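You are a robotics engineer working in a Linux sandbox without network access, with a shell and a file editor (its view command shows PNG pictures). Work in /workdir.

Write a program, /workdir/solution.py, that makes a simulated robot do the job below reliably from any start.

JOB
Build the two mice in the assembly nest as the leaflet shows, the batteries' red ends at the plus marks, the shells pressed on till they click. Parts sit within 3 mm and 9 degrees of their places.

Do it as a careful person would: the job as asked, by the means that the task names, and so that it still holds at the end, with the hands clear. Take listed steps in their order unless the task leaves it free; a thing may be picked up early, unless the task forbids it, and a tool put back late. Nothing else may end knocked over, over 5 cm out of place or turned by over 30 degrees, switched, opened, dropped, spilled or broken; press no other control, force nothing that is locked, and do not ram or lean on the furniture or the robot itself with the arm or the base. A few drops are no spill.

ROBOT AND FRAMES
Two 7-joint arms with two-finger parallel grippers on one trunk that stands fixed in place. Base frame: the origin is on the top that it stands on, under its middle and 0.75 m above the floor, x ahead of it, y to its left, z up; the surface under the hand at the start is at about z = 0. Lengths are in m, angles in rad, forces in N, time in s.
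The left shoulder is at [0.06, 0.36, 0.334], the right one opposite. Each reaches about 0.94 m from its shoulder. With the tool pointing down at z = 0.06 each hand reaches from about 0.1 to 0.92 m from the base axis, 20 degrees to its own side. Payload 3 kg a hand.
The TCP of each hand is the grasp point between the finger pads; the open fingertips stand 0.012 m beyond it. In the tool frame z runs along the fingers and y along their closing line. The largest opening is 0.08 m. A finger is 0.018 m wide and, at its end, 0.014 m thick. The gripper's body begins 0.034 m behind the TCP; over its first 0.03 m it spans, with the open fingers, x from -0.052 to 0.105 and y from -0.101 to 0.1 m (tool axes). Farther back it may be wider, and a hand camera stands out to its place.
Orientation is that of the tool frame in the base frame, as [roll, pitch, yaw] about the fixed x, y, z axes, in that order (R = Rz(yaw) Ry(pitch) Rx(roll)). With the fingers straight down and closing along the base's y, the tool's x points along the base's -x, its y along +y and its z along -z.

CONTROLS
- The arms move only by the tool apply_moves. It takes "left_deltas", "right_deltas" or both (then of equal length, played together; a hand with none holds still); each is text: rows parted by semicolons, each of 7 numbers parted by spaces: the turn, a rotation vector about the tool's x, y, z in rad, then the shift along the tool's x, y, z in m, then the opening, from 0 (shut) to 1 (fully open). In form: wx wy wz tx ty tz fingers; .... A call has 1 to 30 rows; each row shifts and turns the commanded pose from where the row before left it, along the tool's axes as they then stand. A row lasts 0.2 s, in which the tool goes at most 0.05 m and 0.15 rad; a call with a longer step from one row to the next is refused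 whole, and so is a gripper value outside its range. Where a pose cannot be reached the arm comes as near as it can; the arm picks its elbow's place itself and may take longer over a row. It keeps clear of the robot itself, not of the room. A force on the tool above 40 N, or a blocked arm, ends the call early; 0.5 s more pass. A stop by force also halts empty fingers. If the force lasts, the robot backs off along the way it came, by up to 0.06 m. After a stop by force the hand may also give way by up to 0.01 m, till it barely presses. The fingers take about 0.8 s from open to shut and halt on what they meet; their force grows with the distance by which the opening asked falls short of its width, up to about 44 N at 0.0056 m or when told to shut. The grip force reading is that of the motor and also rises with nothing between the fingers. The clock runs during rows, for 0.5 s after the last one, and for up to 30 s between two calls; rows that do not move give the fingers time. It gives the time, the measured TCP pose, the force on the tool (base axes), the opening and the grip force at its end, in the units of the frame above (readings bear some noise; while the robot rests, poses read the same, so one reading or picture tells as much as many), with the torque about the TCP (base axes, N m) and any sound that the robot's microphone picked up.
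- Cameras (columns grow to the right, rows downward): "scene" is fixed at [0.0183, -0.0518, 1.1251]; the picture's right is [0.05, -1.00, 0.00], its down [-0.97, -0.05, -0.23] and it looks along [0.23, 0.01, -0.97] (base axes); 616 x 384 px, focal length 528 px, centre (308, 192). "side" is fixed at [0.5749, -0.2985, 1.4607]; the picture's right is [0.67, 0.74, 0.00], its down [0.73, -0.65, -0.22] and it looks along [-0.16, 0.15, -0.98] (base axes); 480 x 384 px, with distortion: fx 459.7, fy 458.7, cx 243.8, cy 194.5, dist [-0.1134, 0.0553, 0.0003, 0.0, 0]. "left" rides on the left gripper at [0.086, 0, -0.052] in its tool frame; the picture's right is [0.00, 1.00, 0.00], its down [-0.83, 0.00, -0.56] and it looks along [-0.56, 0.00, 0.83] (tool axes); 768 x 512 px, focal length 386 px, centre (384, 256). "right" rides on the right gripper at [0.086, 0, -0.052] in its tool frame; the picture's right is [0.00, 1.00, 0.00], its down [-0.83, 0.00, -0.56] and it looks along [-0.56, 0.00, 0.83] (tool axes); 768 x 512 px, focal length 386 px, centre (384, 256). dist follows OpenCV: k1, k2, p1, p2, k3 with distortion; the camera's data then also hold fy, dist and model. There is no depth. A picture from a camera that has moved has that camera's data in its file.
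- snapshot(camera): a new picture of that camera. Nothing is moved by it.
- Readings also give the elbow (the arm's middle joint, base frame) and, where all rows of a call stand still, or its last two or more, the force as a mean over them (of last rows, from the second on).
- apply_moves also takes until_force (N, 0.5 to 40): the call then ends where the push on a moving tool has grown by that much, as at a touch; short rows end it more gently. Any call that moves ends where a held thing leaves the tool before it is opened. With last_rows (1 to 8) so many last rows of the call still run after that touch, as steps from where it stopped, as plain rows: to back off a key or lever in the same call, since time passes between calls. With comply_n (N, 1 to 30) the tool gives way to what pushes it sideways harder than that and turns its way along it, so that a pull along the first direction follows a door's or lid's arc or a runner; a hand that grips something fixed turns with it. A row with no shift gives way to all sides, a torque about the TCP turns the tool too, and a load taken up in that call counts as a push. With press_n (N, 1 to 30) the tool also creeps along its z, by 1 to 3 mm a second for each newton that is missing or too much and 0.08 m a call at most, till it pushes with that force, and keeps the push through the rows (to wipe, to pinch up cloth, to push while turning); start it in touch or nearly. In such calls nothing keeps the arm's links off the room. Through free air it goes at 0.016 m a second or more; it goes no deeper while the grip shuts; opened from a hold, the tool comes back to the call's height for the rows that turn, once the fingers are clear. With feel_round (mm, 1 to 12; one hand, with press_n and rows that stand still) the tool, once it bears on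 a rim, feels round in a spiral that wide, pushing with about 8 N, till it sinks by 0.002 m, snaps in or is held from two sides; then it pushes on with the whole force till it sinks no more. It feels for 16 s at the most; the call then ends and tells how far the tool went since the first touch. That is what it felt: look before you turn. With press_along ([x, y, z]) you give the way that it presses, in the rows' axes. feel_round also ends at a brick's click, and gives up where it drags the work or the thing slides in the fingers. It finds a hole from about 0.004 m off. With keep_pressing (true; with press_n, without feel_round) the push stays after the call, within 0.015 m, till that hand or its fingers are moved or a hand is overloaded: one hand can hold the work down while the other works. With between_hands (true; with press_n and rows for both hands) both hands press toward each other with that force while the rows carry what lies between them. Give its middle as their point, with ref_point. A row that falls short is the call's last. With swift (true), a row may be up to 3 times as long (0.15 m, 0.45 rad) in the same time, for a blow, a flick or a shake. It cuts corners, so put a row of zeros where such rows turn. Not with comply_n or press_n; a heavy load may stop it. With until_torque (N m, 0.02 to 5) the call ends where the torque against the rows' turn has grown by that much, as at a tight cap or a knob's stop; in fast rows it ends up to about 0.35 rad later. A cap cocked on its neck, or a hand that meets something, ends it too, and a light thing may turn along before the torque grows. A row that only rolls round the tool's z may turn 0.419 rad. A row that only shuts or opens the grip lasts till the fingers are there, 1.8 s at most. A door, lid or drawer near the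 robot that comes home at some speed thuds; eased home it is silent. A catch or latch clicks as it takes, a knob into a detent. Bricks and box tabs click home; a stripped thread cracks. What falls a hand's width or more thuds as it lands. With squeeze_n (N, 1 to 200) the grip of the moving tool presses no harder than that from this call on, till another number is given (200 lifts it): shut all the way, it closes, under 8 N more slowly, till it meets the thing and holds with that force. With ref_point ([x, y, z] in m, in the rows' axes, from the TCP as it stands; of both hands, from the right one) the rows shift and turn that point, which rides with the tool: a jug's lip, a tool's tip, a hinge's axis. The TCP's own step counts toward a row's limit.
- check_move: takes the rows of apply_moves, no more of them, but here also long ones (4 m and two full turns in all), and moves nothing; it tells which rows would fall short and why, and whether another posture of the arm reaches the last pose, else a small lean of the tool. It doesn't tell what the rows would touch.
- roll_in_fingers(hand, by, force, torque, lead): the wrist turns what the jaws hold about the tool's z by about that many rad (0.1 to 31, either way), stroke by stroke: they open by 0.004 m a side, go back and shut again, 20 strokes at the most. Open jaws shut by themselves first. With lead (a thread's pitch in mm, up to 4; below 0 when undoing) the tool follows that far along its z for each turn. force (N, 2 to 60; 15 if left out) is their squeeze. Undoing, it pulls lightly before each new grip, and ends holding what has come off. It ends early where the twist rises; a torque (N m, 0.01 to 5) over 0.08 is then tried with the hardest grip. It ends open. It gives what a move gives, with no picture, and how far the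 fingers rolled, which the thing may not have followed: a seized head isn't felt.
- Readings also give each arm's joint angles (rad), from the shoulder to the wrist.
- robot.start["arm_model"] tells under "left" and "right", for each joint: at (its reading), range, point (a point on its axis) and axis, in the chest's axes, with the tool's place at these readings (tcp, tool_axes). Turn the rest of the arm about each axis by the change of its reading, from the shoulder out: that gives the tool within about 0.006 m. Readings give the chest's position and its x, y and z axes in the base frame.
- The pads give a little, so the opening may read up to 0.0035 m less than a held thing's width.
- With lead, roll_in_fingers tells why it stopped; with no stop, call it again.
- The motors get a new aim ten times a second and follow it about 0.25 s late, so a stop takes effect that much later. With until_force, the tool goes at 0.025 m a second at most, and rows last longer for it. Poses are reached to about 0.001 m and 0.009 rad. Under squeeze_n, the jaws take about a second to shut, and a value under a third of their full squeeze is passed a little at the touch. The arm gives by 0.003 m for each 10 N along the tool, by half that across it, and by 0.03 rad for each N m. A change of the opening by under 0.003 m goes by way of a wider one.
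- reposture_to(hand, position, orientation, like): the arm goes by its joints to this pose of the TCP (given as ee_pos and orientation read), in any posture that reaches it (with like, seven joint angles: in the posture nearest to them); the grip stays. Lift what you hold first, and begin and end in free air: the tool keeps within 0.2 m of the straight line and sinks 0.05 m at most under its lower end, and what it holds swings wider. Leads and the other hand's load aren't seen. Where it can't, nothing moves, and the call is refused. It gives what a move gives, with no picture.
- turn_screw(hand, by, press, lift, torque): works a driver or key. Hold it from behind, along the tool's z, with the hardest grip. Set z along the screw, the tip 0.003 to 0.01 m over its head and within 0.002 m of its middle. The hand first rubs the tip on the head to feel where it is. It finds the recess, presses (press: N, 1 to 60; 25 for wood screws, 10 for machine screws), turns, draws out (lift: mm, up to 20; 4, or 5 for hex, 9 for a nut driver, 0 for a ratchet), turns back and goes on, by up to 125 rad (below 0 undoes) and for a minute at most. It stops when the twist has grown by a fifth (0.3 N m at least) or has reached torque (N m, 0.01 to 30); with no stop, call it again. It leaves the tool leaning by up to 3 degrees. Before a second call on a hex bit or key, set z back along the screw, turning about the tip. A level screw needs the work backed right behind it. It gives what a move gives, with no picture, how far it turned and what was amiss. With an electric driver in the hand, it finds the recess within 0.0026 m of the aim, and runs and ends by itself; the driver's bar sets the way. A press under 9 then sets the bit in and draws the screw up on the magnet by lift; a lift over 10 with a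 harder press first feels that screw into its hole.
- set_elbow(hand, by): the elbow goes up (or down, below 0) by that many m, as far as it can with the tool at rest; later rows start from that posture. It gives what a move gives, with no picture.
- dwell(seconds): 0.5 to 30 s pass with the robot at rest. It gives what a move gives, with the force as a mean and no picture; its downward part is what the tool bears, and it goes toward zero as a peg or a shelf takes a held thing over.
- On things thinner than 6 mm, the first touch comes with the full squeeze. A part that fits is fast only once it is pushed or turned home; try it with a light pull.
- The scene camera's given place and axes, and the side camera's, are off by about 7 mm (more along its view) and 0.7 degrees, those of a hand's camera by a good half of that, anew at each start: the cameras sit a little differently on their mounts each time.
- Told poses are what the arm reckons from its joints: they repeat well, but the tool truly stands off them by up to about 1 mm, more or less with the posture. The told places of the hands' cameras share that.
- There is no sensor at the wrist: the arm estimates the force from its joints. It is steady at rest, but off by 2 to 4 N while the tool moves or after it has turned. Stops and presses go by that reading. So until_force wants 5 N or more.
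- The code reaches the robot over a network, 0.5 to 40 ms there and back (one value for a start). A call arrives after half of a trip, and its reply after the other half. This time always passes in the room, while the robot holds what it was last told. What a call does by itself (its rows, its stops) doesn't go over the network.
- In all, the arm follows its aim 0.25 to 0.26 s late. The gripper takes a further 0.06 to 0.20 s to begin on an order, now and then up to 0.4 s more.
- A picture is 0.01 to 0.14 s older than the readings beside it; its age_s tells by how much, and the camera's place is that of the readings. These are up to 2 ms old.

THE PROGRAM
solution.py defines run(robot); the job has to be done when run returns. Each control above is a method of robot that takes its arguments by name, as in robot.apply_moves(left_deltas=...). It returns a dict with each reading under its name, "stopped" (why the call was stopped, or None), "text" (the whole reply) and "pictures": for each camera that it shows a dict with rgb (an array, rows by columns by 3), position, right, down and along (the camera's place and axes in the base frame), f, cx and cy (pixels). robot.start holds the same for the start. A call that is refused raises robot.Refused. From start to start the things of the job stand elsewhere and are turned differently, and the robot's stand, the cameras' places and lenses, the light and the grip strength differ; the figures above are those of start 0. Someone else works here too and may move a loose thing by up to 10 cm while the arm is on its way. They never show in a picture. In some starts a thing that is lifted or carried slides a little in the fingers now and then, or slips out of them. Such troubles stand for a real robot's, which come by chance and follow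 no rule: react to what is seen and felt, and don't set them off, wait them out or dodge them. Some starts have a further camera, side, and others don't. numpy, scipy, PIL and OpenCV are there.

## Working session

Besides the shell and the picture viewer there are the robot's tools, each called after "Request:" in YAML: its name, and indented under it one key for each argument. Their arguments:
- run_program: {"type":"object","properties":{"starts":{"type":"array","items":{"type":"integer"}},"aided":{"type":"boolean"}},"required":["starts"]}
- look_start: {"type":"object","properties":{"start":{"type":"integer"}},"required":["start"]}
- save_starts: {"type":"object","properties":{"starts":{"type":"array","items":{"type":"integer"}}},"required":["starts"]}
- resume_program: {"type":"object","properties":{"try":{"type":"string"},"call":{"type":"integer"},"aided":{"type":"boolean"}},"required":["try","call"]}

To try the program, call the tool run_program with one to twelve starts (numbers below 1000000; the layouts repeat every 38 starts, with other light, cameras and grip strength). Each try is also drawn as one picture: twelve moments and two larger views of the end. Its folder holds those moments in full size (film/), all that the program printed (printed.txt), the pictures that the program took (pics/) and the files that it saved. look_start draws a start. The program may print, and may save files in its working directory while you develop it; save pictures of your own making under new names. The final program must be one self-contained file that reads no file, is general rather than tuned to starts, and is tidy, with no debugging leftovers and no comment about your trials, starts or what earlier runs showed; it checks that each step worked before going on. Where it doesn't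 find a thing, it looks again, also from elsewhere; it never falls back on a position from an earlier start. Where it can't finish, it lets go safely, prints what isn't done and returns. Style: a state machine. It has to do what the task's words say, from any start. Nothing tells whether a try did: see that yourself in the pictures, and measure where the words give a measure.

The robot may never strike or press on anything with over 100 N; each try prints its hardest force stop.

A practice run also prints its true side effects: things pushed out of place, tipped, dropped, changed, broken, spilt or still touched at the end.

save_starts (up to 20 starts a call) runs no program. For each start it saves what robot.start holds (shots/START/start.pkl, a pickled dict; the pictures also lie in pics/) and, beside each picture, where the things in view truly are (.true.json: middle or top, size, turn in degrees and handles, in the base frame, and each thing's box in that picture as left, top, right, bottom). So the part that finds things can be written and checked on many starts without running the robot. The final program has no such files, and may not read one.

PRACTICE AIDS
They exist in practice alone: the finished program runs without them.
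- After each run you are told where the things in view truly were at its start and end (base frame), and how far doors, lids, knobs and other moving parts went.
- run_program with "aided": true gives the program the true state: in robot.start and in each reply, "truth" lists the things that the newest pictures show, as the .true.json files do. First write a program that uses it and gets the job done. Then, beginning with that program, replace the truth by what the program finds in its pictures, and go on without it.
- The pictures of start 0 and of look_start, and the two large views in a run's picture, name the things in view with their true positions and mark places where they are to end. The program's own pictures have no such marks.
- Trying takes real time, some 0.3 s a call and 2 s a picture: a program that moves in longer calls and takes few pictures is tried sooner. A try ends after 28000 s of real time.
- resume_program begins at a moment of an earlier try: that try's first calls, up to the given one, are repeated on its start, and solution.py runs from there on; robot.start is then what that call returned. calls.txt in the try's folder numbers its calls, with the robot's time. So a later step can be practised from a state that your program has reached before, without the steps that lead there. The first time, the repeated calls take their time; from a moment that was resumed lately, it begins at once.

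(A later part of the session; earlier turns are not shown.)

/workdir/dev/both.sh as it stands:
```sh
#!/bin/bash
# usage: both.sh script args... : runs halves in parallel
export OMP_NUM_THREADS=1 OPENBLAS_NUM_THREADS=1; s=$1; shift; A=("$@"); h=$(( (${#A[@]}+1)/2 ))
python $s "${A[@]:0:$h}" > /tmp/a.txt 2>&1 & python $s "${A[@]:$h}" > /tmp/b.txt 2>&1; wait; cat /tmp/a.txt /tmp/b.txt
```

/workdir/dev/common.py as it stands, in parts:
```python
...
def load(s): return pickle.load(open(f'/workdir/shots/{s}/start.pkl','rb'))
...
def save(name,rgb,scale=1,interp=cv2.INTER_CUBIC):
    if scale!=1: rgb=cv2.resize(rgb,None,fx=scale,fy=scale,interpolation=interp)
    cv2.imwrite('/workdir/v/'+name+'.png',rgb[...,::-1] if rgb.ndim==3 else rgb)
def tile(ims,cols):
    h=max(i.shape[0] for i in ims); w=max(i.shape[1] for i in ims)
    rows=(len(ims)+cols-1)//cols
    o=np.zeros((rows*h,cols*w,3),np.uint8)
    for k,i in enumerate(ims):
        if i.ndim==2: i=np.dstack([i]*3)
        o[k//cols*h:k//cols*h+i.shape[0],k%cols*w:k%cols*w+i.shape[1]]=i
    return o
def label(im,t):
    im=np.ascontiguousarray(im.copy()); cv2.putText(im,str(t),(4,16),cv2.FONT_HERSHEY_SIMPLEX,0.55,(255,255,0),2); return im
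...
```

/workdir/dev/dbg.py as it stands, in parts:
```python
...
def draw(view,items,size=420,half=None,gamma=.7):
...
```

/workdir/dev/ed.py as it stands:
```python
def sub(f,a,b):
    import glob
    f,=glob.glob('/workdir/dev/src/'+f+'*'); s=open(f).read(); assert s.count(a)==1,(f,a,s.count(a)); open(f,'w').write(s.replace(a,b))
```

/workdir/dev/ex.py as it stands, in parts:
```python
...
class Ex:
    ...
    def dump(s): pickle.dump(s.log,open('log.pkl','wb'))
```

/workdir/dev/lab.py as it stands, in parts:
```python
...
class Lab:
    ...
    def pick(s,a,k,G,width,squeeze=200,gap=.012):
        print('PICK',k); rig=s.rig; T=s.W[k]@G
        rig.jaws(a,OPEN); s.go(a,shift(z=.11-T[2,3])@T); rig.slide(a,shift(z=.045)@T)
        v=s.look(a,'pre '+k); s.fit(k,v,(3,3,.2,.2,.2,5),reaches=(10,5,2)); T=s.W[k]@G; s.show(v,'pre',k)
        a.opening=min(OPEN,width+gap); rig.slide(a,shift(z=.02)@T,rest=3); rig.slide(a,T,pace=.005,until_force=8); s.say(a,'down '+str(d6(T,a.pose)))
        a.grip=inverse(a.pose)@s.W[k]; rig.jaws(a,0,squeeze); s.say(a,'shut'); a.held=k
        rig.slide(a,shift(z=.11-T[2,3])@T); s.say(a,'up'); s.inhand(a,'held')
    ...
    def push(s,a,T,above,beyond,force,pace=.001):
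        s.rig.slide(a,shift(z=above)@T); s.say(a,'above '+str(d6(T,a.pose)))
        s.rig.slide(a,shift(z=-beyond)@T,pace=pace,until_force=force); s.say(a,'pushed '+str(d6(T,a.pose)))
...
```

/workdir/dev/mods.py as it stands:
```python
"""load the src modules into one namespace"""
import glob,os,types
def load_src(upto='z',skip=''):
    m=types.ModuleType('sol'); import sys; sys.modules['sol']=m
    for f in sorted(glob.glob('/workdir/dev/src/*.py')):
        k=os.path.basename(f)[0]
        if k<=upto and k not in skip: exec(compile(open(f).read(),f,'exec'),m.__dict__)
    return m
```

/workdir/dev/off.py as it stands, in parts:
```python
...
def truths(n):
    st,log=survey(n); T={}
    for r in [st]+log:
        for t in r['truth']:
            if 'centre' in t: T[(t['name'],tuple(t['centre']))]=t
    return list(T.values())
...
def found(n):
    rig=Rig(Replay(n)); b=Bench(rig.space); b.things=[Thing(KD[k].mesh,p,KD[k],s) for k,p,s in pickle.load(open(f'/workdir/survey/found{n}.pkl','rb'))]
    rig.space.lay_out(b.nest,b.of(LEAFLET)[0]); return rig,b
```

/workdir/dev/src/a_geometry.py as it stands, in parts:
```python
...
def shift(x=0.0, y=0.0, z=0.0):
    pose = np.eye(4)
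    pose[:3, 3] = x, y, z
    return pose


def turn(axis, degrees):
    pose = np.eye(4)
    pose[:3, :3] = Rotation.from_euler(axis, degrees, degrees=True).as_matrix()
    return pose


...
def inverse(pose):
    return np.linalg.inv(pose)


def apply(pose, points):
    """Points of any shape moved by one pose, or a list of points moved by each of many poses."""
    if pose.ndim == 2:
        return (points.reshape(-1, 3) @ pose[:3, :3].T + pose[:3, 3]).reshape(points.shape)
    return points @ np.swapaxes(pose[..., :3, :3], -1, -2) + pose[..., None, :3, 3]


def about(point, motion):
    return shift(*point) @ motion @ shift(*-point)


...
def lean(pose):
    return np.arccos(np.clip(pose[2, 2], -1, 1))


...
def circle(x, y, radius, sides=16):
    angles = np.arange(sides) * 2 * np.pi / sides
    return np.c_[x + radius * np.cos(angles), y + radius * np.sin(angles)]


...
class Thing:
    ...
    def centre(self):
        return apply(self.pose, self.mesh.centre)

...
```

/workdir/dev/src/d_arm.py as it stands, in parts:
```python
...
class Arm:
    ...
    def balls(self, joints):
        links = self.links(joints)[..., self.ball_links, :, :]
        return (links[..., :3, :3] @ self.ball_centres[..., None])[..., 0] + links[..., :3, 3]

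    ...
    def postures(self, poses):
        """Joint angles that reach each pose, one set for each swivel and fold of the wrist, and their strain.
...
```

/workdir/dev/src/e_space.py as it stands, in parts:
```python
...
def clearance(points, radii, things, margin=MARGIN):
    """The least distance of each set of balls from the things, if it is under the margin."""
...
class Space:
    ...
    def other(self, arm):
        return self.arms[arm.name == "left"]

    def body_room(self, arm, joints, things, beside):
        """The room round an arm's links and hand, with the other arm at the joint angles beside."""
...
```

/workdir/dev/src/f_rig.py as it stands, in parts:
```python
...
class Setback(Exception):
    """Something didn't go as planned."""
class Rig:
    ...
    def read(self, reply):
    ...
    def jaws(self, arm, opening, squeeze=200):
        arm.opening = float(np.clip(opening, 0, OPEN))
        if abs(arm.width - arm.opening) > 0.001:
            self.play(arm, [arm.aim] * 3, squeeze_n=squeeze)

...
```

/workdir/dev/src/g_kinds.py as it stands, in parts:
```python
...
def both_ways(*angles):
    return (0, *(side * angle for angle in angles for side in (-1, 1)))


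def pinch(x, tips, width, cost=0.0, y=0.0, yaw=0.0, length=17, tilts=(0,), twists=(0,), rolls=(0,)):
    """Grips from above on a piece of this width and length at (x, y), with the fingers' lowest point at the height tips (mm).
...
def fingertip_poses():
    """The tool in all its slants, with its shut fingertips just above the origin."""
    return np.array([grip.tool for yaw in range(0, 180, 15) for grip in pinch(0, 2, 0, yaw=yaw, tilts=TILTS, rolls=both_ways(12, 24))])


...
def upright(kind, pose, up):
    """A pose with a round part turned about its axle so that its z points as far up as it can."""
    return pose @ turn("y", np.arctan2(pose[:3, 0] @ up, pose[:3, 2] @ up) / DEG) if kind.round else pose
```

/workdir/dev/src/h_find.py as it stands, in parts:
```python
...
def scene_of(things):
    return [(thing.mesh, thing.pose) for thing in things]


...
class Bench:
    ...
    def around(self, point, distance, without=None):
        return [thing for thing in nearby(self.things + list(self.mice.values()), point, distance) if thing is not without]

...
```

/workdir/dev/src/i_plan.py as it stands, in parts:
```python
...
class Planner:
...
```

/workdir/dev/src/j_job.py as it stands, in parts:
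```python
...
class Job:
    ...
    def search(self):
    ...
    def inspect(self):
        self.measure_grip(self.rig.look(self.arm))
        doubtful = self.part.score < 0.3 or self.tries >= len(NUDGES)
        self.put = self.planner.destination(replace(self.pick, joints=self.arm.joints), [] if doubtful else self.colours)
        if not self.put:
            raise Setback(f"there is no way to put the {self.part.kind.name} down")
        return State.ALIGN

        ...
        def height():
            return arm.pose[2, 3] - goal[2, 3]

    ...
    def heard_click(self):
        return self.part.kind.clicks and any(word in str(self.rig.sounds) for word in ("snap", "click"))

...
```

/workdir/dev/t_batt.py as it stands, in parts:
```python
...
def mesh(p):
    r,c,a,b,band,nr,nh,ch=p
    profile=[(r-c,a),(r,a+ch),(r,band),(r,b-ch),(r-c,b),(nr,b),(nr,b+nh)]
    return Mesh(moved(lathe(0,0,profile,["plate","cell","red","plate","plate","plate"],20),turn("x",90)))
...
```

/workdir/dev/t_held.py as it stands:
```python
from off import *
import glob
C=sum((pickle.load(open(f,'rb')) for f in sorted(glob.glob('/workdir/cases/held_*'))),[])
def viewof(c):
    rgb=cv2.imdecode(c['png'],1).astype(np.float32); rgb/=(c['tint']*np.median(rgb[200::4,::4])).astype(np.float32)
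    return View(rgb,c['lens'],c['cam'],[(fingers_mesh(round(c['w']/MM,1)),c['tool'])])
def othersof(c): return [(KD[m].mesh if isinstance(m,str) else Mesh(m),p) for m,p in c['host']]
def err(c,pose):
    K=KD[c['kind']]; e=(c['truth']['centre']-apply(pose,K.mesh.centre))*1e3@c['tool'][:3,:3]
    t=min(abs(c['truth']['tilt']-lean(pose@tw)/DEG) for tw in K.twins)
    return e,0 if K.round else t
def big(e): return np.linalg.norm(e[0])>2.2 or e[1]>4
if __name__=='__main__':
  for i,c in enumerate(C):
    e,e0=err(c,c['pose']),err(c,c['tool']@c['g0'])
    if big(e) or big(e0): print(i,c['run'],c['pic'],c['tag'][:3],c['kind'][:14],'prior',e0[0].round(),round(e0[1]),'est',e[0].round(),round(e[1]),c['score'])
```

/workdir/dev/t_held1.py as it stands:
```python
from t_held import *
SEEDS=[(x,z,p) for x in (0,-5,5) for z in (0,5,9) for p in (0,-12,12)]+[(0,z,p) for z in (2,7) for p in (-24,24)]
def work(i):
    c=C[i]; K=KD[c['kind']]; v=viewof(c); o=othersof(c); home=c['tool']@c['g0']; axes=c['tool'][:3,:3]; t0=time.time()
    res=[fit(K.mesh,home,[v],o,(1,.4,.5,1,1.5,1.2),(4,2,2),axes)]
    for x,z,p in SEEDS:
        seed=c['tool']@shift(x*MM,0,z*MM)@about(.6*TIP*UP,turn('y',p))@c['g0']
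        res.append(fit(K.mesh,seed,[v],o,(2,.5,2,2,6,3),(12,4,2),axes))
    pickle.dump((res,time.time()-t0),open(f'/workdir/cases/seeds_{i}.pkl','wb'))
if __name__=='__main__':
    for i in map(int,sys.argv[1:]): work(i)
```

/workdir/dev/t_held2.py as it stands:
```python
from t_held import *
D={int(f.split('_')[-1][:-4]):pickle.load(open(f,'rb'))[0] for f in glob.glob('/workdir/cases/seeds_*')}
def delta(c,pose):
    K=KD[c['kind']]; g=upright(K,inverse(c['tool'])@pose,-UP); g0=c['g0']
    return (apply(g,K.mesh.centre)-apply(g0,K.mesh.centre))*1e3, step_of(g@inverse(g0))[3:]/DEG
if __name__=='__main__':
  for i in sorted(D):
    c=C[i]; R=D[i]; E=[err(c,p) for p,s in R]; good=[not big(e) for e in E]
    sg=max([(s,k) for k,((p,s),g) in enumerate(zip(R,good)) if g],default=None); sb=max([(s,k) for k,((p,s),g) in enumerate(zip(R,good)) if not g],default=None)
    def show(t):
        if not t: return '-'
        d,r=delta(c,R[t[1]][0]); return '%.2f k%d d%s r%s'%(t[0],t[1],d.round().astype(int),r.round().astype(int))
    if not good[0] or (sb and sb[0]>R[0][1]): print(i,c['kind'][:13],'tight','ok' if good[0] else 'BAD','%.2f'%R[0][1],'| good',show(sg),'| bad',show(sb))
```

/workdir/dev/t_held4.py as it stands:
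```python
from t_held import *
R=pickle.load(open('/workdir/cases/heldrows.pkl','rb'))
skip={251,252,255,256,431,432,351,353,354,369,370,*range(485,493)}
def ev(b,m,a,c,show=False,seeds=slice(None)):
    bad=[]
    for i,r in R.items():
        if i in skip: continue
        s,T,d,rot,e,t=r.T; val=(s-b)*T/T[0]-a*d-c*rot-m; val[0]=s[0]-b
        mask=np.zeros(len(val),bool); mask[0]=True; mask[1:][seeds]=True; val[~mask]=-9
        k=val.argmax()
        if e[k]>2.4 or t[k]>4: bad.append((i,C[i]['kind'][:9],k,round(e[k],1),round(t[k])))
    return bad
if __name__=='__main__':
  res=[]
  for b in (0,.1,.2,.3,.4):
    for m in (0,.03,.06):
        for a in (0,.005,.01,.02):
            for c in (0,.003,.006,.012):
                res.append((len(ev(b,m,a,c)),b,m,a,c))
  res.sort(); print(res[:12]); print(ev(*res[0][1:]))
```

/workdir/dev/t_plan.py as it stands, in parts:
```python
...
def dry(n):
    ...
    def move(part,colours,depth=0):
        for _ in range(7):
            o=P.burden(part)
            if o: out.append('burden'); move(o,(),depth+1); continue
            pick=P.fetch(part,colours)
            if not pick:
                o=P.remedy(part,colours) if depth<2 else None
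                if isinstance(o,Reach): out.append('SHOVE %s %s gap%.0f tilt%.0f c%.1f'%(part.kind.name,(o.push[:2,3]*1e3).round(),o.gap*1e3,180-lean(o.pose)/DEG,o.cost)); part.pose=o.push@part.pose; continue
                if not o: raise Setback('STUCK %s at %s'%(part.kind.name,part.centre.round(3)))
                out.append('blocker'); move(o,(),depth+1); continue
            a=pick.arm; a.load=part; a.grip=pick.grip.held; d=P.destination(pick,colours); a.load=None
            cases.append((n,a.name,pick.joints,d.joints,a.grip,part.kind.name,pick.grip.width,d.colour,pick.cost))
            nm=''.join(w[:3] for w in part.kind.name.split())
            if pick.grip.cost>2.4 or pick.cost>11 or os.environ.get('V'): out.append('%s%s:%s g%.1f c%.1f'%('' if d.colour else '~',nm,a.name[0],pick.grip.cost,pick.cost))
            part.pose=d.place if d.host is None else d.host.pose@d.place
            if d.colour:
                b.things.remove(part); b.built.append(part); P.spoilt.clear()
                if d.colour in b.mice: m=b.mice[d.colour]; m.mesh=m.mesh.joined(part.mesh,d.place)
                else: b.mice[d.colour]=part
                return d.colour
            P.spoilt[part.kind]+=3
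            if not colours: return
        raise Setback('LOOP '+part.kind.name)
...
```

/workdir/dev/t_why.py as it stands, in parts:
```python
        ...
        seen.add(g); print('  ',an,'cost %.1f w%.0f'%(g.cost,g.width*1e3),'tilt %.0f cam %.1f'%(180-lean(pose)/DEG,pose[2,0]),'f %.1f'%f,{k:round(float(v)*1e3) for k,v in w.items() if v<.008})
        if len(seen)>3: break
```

```bash
cd /workdir/dev; export OMP_NUM_THREADS=1; cat > t_held5.py <<'EOF'
from t_held4 import *
import t_held4
ALL=dict(R)
for name,test in (('wheel',lambda k:k=='wheel'),('receiver',lambda k:k=='receiver'),('batt',lambda k:k=='battery'),('big',lambda k:k not in('wheel','receiver','battery'))):
    R.clear(); R.update({i:r for i,r in ALL.items() if test(C[i]['kind'])}); res=[]
    for b in (0,.1,.2,.3,.4,.5):
      for m in (0,.03,.06,.1):
        for a in (0,.005,.01,.02,.04,.08):
            for c in (0,.003,.006,.012): res.append((len(ev(b,m,a,c)),b,m,a,c))
    res.sort(); print(name,len(R),sum(r[0]==res[0][0] for r in res),res[:7]); print('  ',ev(*res[0][1:]))
for i in (169,203,89,17,27,210,367,368,484):
    r=ALL[i]; print(i,C[i]['kind'],r[0,:2].round(2),r[r[:,0].argmax()].round(2))
EOF
python t_held5.py | sed 's/np.int64//g; s/np.float64//g'
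```

```text
wheel 39 35 [(0, 0.3, 0.1, 0.08, 0), (0, 0.3, 0.1, 0.08, 0.003), (0, 0.3, 0.1, 0.08, 0.006), (0, 0.3, 0.1, 0.08, 0.012), (0, 0.4, 0, 0.08, 0), (0, 0.4, 0, 0.08, 0.003), (0, 0.4, 0, 0.08, 0.006)]
   []
receiver 56 82 [(0, 0, 0.1, 0.08, 0.012), (0, 0.1, 0.06, 0.08, 0.012), (0, 0.1, 0.1, 0.08, 0.006), (0, 0.1, 0.1, 0.08, 0.012), (0, 0.2, 0.03, 0.08, 0.012), (0, 0.2, 0.06, 0.08, 0.006), (0, 0.2, 0.06, 0.08, 0.012)]
   []
batt 25 71 [(0, 0, 0, 0.02, 0.012), (0, 0, 0.03, 0.005, 0.012), (0, 0, 0.03, 0.01, 0.012), (0, 0, 0.03, 0.02, 0.012), (0, 0, 0.06, 0.005, 0.012), (0, 0, 0.06, 0.01, 0.012), (0, 0, 0.06, 0.02, 0.012)]
   []
big 100 22 [(1, 0, 0, 0, 0.003), (1, 0, 0, 0.005, 0), (1, 0, 0, 0.005, 0.003), (1, 0, 0.03, 0, 0), (1, 0, 0.03, 0.005, 0), (1, 0.1, 0, 0, 0), (1, 0.1, 0, 0, 0.003)]
   [(185, 'blue batt', (4), (7.4), 19)]
169 wheel [ 0.22 49.89] [ 0.54 43.29  7.68  0.93  8.74  0.  ]
203 wheel [ 0.27 39.14] [ 0.53 82.96  8.12  0.31  8.37  0.  ]
89 wheel [ 0.49 47.83] [ 0.61 19.43  7.34  0.19  7.37  0.  ]
17 wheel [ 0.26 47.46] [ 0.4  91.18  5.76  0.35  5.57  0.  ]
27 receiver [  0.47 136.75] [  0.64 105.61   2.63  20.44   2.83  19.38]
210 receiver [  0.51 125.96] [  0.7  100.57   2.72  20.05   1.92  20.62]
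367 receiver [ 0.8  82.97] [ 0.95 79.26  1.79 16.61  2.55 16.7 ]
368 receiver [ 0.8  76.26] [ 0.98 54.07  1.98 11.93  2.25 11.05]
484 receiver [  0.53 148.54] [  0.68 130.31   0.98  10.2    1.45  12.8 ]
```

```bash
cd /workdir/dev; export OMP_NUM_THREADS=1; cat > /tmp/t3.py <<'EOF'
import sys; sys.path.insert(0,'/workdir/dev')
from t_held2 import *
ims=[]
for i in map(int,sys.argv[1:]):
    c=C[i]; K=KD[c['kind']]; v=viewof(c); o=othersof(c); R=D[i]; k=int(np.argmax([s for p,s in R]))
    ims.append([label(draw(v,[(K.mesh,R[j][0],o)],size=330,half=50),'%d k%d %.2f'%(i,j,R[j][1])) for j in (0,k)])
save('a',tile([a for a,b in ims]+[b for a,b in ims],len(ims)))
EOF
python /tmp/t3.py 27 484 367 169 203
```

```text
(no output)
```

View /workdir/v/a.png

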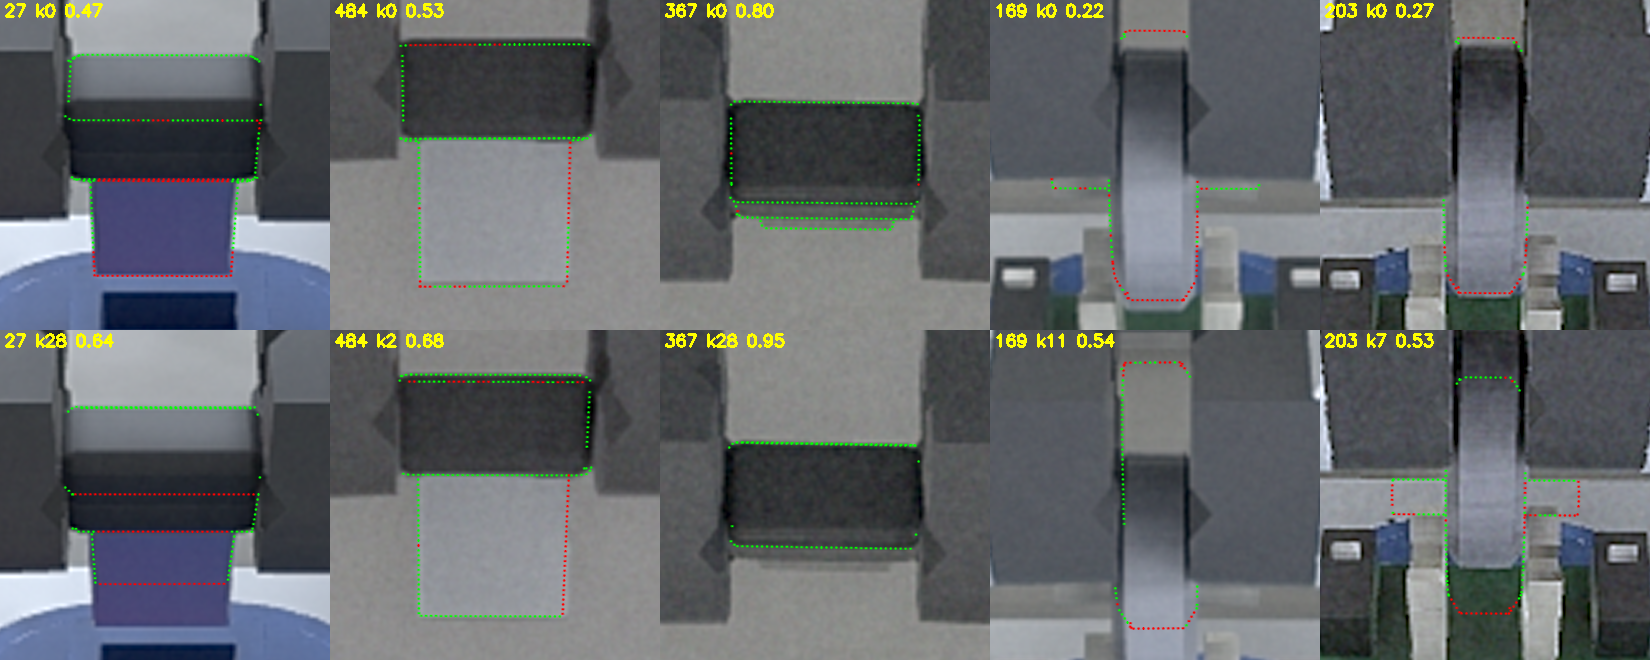

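```bash
cd /workdir/dev; export OMP_NUM_THREADS=1; cat > /tmp/t4.py <<'EOF'
import sys; sys.path.insert(0,'/workdir/dev')
from t_held4 import *
from t_held1 import SEEDS
W={'wheel':4,'receiver':4,'battery':1}
def ev(seeds,m=.03,a=.02,c=.004,big=.25):
    bad=[]; idx=[0]+[1+SEEDS.index(s) for s in seeds]
    for i,r in R.items():
        if i in skip: continue
        s,T,d,rot,e,t=r[idx].T; val=s-W.get(C[i]['kind'],big)*(a*d+c*rot)-m; val[0]=s[0]; k=val.argmax()
        if e[k]>2.4 or t[k]>4: bad.append((i,C[i]['kind'][:9],int(k),float(round(e[k],1)),round(t[k])))
    return bad
print(ev(SEEDS))
for S in ([(x,z,0) for x in(0,-5,5) for z in(0,5)]+[(0,z,p) for z in(0,9) for p in(-12,12)]+[(0,7,24),(0,7,-24)],
 [(x,z,0) for x in(0,-5,5) for z in(0,5)]+[(x,9,p) for x in(-5,5) for p in(-12,12)]+[(0,0,12),(0,0,-12),(0,7,24),(0,7,-24)],
 [(x,z,0) for x in(0,-5,5) for z in(0,5,9)]+[(x,5,p) for x in(0,-5,5) for p in(-12,12)]+[(0,7,24),(0,7,-24)]): print(len(S),ev(S))
EOF
python /tmp/t4.py; cd ../runs; python - <<'EOF'
import glob,re,numpy as np
from collections import defaultdict
D=defaultdict(list)
for f in glob.glob('02[56]_*/trace.txt'):
    L=open(f).read().split('\n'); put=None
    for i,l in enumerate(L):
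        if l.startswith('   put'): put=l.split()[1]
        if l.startswith('LOWER'): kind=l.split(' ',5)[5]
        if l.startswith('   lowered'):
            v=np.array(re.search(r'\[([^\]]*)\]',l)[1].split(),float); ok=not L[i+1].startswith('>> Setback')
            D[kind.split()[-1],put!='None',ok].append(-v[2])
for k in sorted(D): print(k,len(D[k]),np.percentile(D[k],[0,10,50,90,100]).round(1))
EOF
```

```text
[(185, 'blue batt', 10, 9.7, 17), (423, 'blue butt', 1, 1.7, 10), (424, 'blue butt', 0, 1.1, 10)]
12 [(184, 'blue batt', 12, 12.0, 3), (185, 'blue batt', 3, 9.7, 17), (359, 'battery', 9, 2.6, 0), (423, 'blue butt', 1, 1.7, 10), (424, 'blue butt', 0, 1.1, 10)]
14 [(184, 'blue batt', 14, 12.0, 3), (185, 'blue batt', 3, 9.7, 17), (359, 'battery', 7, 4.4, 0), (423, 'blue butt', 1, 1.7, 10), (424, 'blue butt', 0, 1.1, 10)]
17 [(185, 'blue batt', 4, 9.7, 17), (415, 'blue butt', 4, 8.1, 7), (423, 'blue butt', 1, 1.7, 10), (424, 'blue butt', 0, 1.1, 10)]
('base', False, True) 5 [-0.3 -0.2  0.   0.1  0.2]
('base', True, True) 22 [-0.4 -0.3  0.2  0.6  1.4]
('battery', False, True) 6 [-1.8 -1.4 -0.5  0.   0.1]
('battery', True, True) 19 [3.3 3.6 4.  4.8 5. ]
('board', False, True) 9 [-0.9 -0.6 -0.2  0.3  0.3]
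('board', True, True) 20 [-0.8 -0.6 -0.2  0.   0.1]
('cover', False, True) 7 [0.1 0.1 0.1 0.6 0.8]
('cover', True, True) 12 [-1.8 -1.6 -0.7  0.1  0.3]
('receiver', False, True) 9 [-2.6 -0.8  0.1  0.5  1. ]
('receiver', True, False) 3 [5.8 5.9 6.2 7.  7.2]
('receiver', True, True) 17 [-0.6 -0.4 -0.1  0.4  0.8]
('shell', False, False) 3 [11.  11.1 11.5 11.6 11.6]
('shell', False, True) 3 [-0.3 -0.2  0.2  0.2  0.2]
('shell', True, False) 1 [7.1 7.1 7.1 7.1 7.1]
('shell', True, True) 13 [-4.2 -2.6 -1.1 -0.3  0.1]
('wheel', True, True) 20 [-2.9 -2.3 -0.2  0.8  1. ]
```

```bash
cd /workdir/dev; export OMP_NUM_THREADS=1; cat > e1.py <<'EOF'
from ed import sub
import glob
f,=glob.glob('src/j_*'); s=open(f).read()
a=s.index('        home = part.pose = arm.pose @ arm.grip'); b=s.index('    def inspect(self):')
s=s[:a]+'''        before, middle = arm.grip, shift(*part.mesh.centre)
        others, axes = scene_of(self.bench.around(apply(arm.pose @ before, part.mesh.centre), 0.15)), arm.pose[:3, :3]

        def attempt(slip, slack, reaches, doubt):
            pose, score = fit(part.mesh, arm.pose @ slip @ before, [view], others, slack, reaches, axes)
            grip = upright(part.kind, inverse(arm.pose) @ pose, -UP)
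            distance, angle = gap(upright(part.kind, before, -UP) @ middle, grip @ middle)
            return score - doubt * (0.03 + part.kind.wary * (distance / 0.05 + angle / (250 * DEG))), score, grip

        fits = [attempt(shift(), (1, 0.4, 0.5, 1, 1.5, 1.2), (4, 2, 2), 0)]
        fits += [attempt(slip, (2, 0.5, 2, 2, 6, 3), (12, 4, 2), 1) for slip in SLIPS]
        _, part.score, arm.grip = max(fits, key=lambda found: found[0])
        part.pose = arm.pose @ arm.grip
        points = part.mesh.centre[None] if part.kind.round else part.mesh.points
        return np.linalg.norm(apply(arm.grip, points) - apply(before, points), axis=1).max()

'''+s[b:]
open(f,'w').write(s)
sub('j_','PATIENCE = 16 ','''SLIPS = [shift(x * MM, 0, z * MM) @ about(0.6 * TIP * UP, turn("y", swing))     # how a part may have slid between the pads
         for xs, zs, swings in (((0, -5, 5), (0, 5, 9), (0,)), ((0, -5, 5), (5,), (-12, 12)), ((0,), (7,), (-24, 24)))
         for x, z, swing in itertools.product(xs, zs, swings)]
PATIENCE = 16 ''')
sub('g_','''    clicks: bool = False
''','''    clicks: bool = False
    wary: float = 0.25                      # how much better it must fit after a slide in the fingers for that to be believed
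''')
sub('g_','twins=EITHER_WAY, squeeze=25)','twins=EITHER_WAY, squeeze=25, wary=4)')
sub('g_','drop=0.0053, squeeze=25)','drop=0.0053, squeeze=25, wary=1)')
sub('g_','twins=EITHER_WAY, hover=0.013)','twins=EITHER_WAY, hover=0.013, wary=4)')
sub('g_','plain=1.25','plain=1.05')
sub('j_','if self.part.score < self.part.kind.plain and self.sweeps < len(SWEEPS):','if self.part.score < self.part.kind.plain - 0.06 * self.sweeps:')
sub('j_','shift(z=near) @ aim, shift(z=-0.003) @ aim','shift(z=near) @ aim, shift(z=-0.005 + put.drop / 3) @ aim')
sub('j_','''        if height() > (0.002 if put.host and not clicks else 0.0045) and self.tries < 2 * len(NUDGES) and not self.heard_click():
            raise Setback(f"the {kind.name} stopped {height() / MM:.1f} mm short")
''','''        low, high = (-0.0037 - put.drop, 0.002) if put.host and not clicks else (-np.inf, 0.0045)
        if not low < height() < high and self.tries < 2 * len(NUDGES) and not self.heard_click():
            raise Setback(f"the {kind.name} came to rest {height() / MM:+.1f} mm off its height")
''')
sub('g_','''        grips += pinch(0, -3.4, 10, 1.5, y=side * 14, yaw=90, tilts=TILTS, twists=both_ways(30))
        grips += pinch(0, -3.6, 10, 2, y=side * 20, yaw=90, tilts=leaning, twists=both_ways(20, 35, 48))
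''','''        grips += pinch(0, -3.4, 10, 1.5, y=side * 12, yaw=90, tilts=TILTS, twists=both_ways(25, 40))
        grips += pinch(0, -3.6, 10, 2, y=side * 17, yaw=90, tilts=leaning, twists=both_ways(10, 20))
        grips += pinch(0, -3.6, 10, 2.5, y=side * 20, yaw=90, tilts=leaning)
''')
sub('j_','''        rig.jaws(arm, 0, part.kind.squeeze)
''','''        if pick.grip.span > pick.grip.width + MM:      # pads that stand askew first turn the part gently
            rig.jaws(arm, 0, 4)
        rig.jaws(arm, 0, part.kind.squeeze)
''')
sub('g_','''    return grips + pinch(7.95, 5.5, 10, 1, yaw=90)''','''    grips += pinch(-12, 1.9, 9.9, 2.5, length=10.8, tilts=TILTS)
    return grips + pinch(7.95, 5.5, 10, 1, yaw=90)''')
EOF
python e1.py; sed -i 's/^            pick=P.fetch(part,colours)$/            pick=P.fetch(part,colours)/' t_plan.py; time ./both.sh t_plan.py 10 20 21 33 29 36 24 30
```

```text
10 26s blocker ~bat:l g3.6 c11.6
20 36s whe:r g1.1 c14.5 ~bat:r g5.6 c14.8
21 21s nest ~bat:l g5.6 c13.7
33 19s nest STUCK circuit board at [0.18 0.4  0.01]
29 28s nest ~bat:r g3.0 c10.7
36 19s ~bat:l g3.1 c10.1
24 44s ~bat:r g2.6 c12.2
30 60s SHOVE receiver [ 61. -22.] gap0 tilt32 c5.9
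real	2m32.572s
user	4m0.135s
sys	0m8.056s
```

```bash
cd /workdir/dev; export OMP_NUM_THREADS=1; sed -i 's/if len(seen)>3: break/if len(seen)>7: break/; s/\[::3\]:/[::2]:/' t_why.py; python t_why.py 33,.176,.399; grep -n "circuit board" ../runs/026_start33/trace.txt | head -20 | cut -c1-200
```

```text
33 circuit board [175.5 399.1   8.5] lean 0
   left cost 4.0 w10 tilt 50 cam 0.8 f 0.0 {'table': 5, 'things': -7, 'berth': 2, 'self': 5}
   left cost 4.8 w10 tilt 50 cam 0.8 f 2.4 {'things': 1, 'berth': -10, 'self': -8}
   right cost 3.9 w10 tilt 42 cam 0.7 f 0.0 {'things': -3, 'berth': -10, 'other': 0}
   right cost 3.6 w10 tilt 32 cam -0.5 f 0.0 {'table': 6, 'things': -6, 'berth': -12, 'other': -3}
   left cost 3.1 w10 tilt 14 cam -0.2 f 0.0 {'berth': -16, 'self': 1}
   right cost 3.6 w10 tilt 32 cam 0.5 f 0.0 {'fix': 6, 'berth': -24, 'other': -13}
   right cost 3.9 w10 tilt 42 cam -0.7 f 0.0 {'table': -13, 'fix': -21, 'things': -25, 'berth': 3, 'other': 2}
   right cost 1.2 w15 tilt 38 cam -0.6 f inf {'table': 3, 'things': -9, 'berth': -12, 'other': -7}
4:   things nest 0.87; leaflet 1.31; holder 1.37; holder 1.34; circuit board 1.19; circuit board 1.12; blue battery cover 1.70; white battery cover 1.57; blue button shell 1.55; white base 1.41; blue 
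208:>> Not built in: the white mouse's white base, the white mouse's circuit board, the blue mouse's circuit board, the white mouse's wheel, the blue mouse's wheel, the white mouse's battery, the blue
```

```bash
cd /workdir/dev; export OMP_NUM_THREADS=1; cat > /tmp/t5.py <<'EOF'
import sys; sys.path.insert(0,'/workdir/dev')
from off import *
rig,b=found(33); P=Planner(rig.space,b); part=[t for t in b.of(BOARD) if t.centre[1]>.3][0]; sp=rig.space
b.things=[t for t in b.things if t.kind not in BASES.values()]
others = b.around(part.centre, 0.3, part); rng=np.random.default_rng(0)
F=np.array([g.tool for yaw in range(0,180,10) for g in pinch(0,2,0,yaw=yaw,tilts=both_ways(8,14,19,24,28,32,37,42,46,50),rolls=both_ways(8,16))])
print(len(F))
for y in (.36,.40,.435):
  for x in (.18,.19,.20):
    poses=shift(x,y)@F; room=clearance(apply(poses,HAND_BALLS[:,:3]),HAND_BALLS[:,3],others+sp.berths+[TABLE],.02); ok=poses[room>.003]; out=[]
    for a in rig.arms:
        if not len(ok): continue
        j,s=a.postures(ok); w,k=np.nonzero(np.isfinite(s))
        if not len(w): continue
        r=sp.body_room(a,j[w,k],others+[TABLE],sp.other(a).rest); i=r.argmax(); out.append((a.name,len(set(w[r>.003])),round(r[i]*1e3,1),'tilt %.0f'%(180-lean(ok[w[i]])/DEG),'cam %.1f'%ok[w[i]][2,0]))
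    print(x,y,len(ok),out)
EOF
python /tmp/t5.py | sed 's/np.float64//g; s/np.float32//g'
```

```text
3420
0.18 0.36 0 []
0.19 0.36 2 [('left', 2, (6.5), 'tilt 29', 'cam -0.4'), ('right', 2, (6.4), 'tilt 29', 'cam -0.4')]
0.2 0.36 22 [('left', 21, (8.3), 'tilt 25', 'cam -0.3'), ('right', 17, (8.0), 'tilt 29', 'cam -0.4')]
0.18 0.4 1 [('left', 1, (3.3), 'tilt 29', 'cam -0.4')]
0.19 0.4 14 [('left', 14, (6.8), 'tilt 25', 'cam -0.4'), ('right', 0, (-0.8), 'tilt 25', 'cam -0.3')]
0.2 0.4 58 [('left', 56, (9.5), 'tilt 21', 'cam -0.3'), ('right', 2, (3.7), 'tilt 29', 'cam -0.4')]
0.18 0.435 124 [('left', 101, (13.1), 'tilt 25', 'cam -0.3'), ('right', 0, (-23.8), 'tilt 29', 'cam -0.4')]
0.19 0.435 201 [('left', 176, (17.3), 'tilt 21', 'cam -0.3'), ('right', 0, (-15.0), 'tilt 29', 'cam -0.4')]
0.2 0.435 300 [('left', 270, (21.1), 'tilt 21', 'cam -0.2'), ('right', 0, (-6.3), 'tilt 29', 'cam -0.4')]
```

```bash
cd /workdir/dev; export OMP_NUM_THREADS=1; cat > e1.py <<'EOF'
from ed import sub
sub('g_','''    return np.array([grip.tool for yaw in range(0, 180, 15) for grip in pinch(0, 2, 0, yaw=yaw, tilts=TILTS, rolls=both_ways(12, 24))])''',
'''    slants = np.array([grip.tool for grip in pinch(0, 2, 0, tilts=both_ways(12, 20, 25, 29, 33, 42, 50), rolls=both_ways(8, 16, 24))])
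    return np.concatenate([turn("z", yaw) @ slants for yaw in range(0, 180, 10)])''')
sub('i_','''side * 0.3 * breadth) @ fingertip_poses() for side in (0, -1, 1)])''','''side * breadth) @ fingertip_poses() for side in both_ways(0.2, 0.36)])''')
EOF
python e1.py; time python /tmp/t.py | grep -v None; python - <<'EOF'
from off import *
for t in truths(33):
    if 'board' in t['name'] or 'holder' in t['name']: print(t['name'],t['centre'],t.get('yaw'),t.get('tilt'))
EOF
```

```text
0.003
60 4.0 []
80 23.1 []
100 25.0 []
120 22.6 []
140 6.2 []
260 12.0 []
280 22.8 []
circuit board [0.178, 0.399, 0.009] 65.0 0
circuit board [0.139, -0.091, 0.009] -70.0 0
parts holder [0.28, 0.385, 0.014] -90.0 0
parts holder [0.215, -0.103, 0.014] -77.0 0
real	0m39.667s
user	0m16.922s
sys	0m22.684s
```

```bash
cd /workdir/dev; export OMP_NUM_THREADS=1; python /tmp/t2.py 2>&1 | head -24
```

```text
80
76 47
   left [190. 363.  18.] [-0.7   0.04 -0.71] {'things': -2, 'berth': 0}
   left [190. 363.  18.] [-0.7   0.04 -0.71] {'things': -2, 'berth': 0}
   right [192. 384.  19.] [-0.4   0.32 -0.86] {'things': -4, 'berth': -3, 'other': 7}
100
80 6
   left [200. 366.  17.] [-0.23 -0.28 -0.93] {'things': 3, 'berth': 0}
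   left [200. 366.  17.] [-0.23 -0.28 -0.93] {'things': 3, 'berth': 0}
   left [199. 379.  16.] [-0.25  0.01 -0.97] {'things': 6, 'berth': -1}
120
80 0
260
72 56
   right [199. 420.  19.] [-0.4   0.32 -0.86] {'things': -3, 'berth': -1}
   right [198. 424.  18.] [-0.42  0.25 -0.87] {'things': -5, 'berth': -1}
   right [201. 423.  18.] [-0.38  0.24 -0.89] {'things': -1, 'berth': -5}
280
80 29
   left [190. 429.  18.] [-0.29  0.18 -0.94] {'berth': 3}
   left [190. 429.  18.] [-0.29  0.18 -0.94] {'berth': 3}
   left [188. 433.  18.] [-0.34  0.26 -0.9 ] {'things': 1, 'berth': 2}
```

```bash
cd /workdir/dev; export OMP_NUM_THREADS=1; cat > e1.py <<'EOF'
from ed import sub
sub('b_','circle(0, 0, 102, 32)','circle(0, 0, 100, 32)')
sub('g_','''    return np.concatenate([turn("z", yaw) @ slants''','''    slants = slants[clearance(apply(slants, HAND_BALLS[:, :3]), HAND_BALLS[:, 3], [TABLE]) > 3 * MM]
    return np.concatenate([turn("z", yaw) @ slants''')
sub('i_','''        balls = apply(np.array([poses, push @ poses]), HAND_BALLS[:, :3])
        room = clearance(balls, HAND_BALLS[:, 3], close + self.space.fixed + [TABLE], 0.01).min(0)
''','''        balls, room = apply(poses, HAND_BALLS[:, :3]), np.full(len(poses), 0.01)
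        for share, thing in itertools.product((0, 1, 0.5), close + self.space.fixed):
            free = room > 0
            room[free] = np.minimum(room[free], clearance(balls[free] + share * push[:3, 3], HAND_BALLS[:, 3], [thing], 0.01))
''')
import pickle
f='/workdir/survey/found33.pkl'; L=pickle.load(open(f,'rb'))
for k,p,s in L:
    if k=='circuit board' and p[1,3]>.3: p[0,3]=.1775
    if k=='holder' and p[1,3]>.3: p[0,3]=.280
pickle.dump(L,open(f,'wb'))
EOF
python e1.py; time python /tmp/t.py | grep -v None; time V=1 python t_plan.py 33
```

```text
0.003
60 4.0 []
80 23.0 []
100 25.0 []
120 24.3 []
140 7.6 []
260 13.9 []
280 23.0 []
33 16s nest ~bat:l g1.5 c7.5 blubas:r g0.0 c0.2 ~whibas:l g0.9 c8.0 whibas:l g0.0 c0.8 cirboa:l g0.0 c0.7 STUCK circuit board at [0.18 0.4  0.01]
real	0m6.454s
user	0m5.914s
sys	0m0.539s

real	0m16.842s
user	0m16.184s
sys	0m0.652s
```

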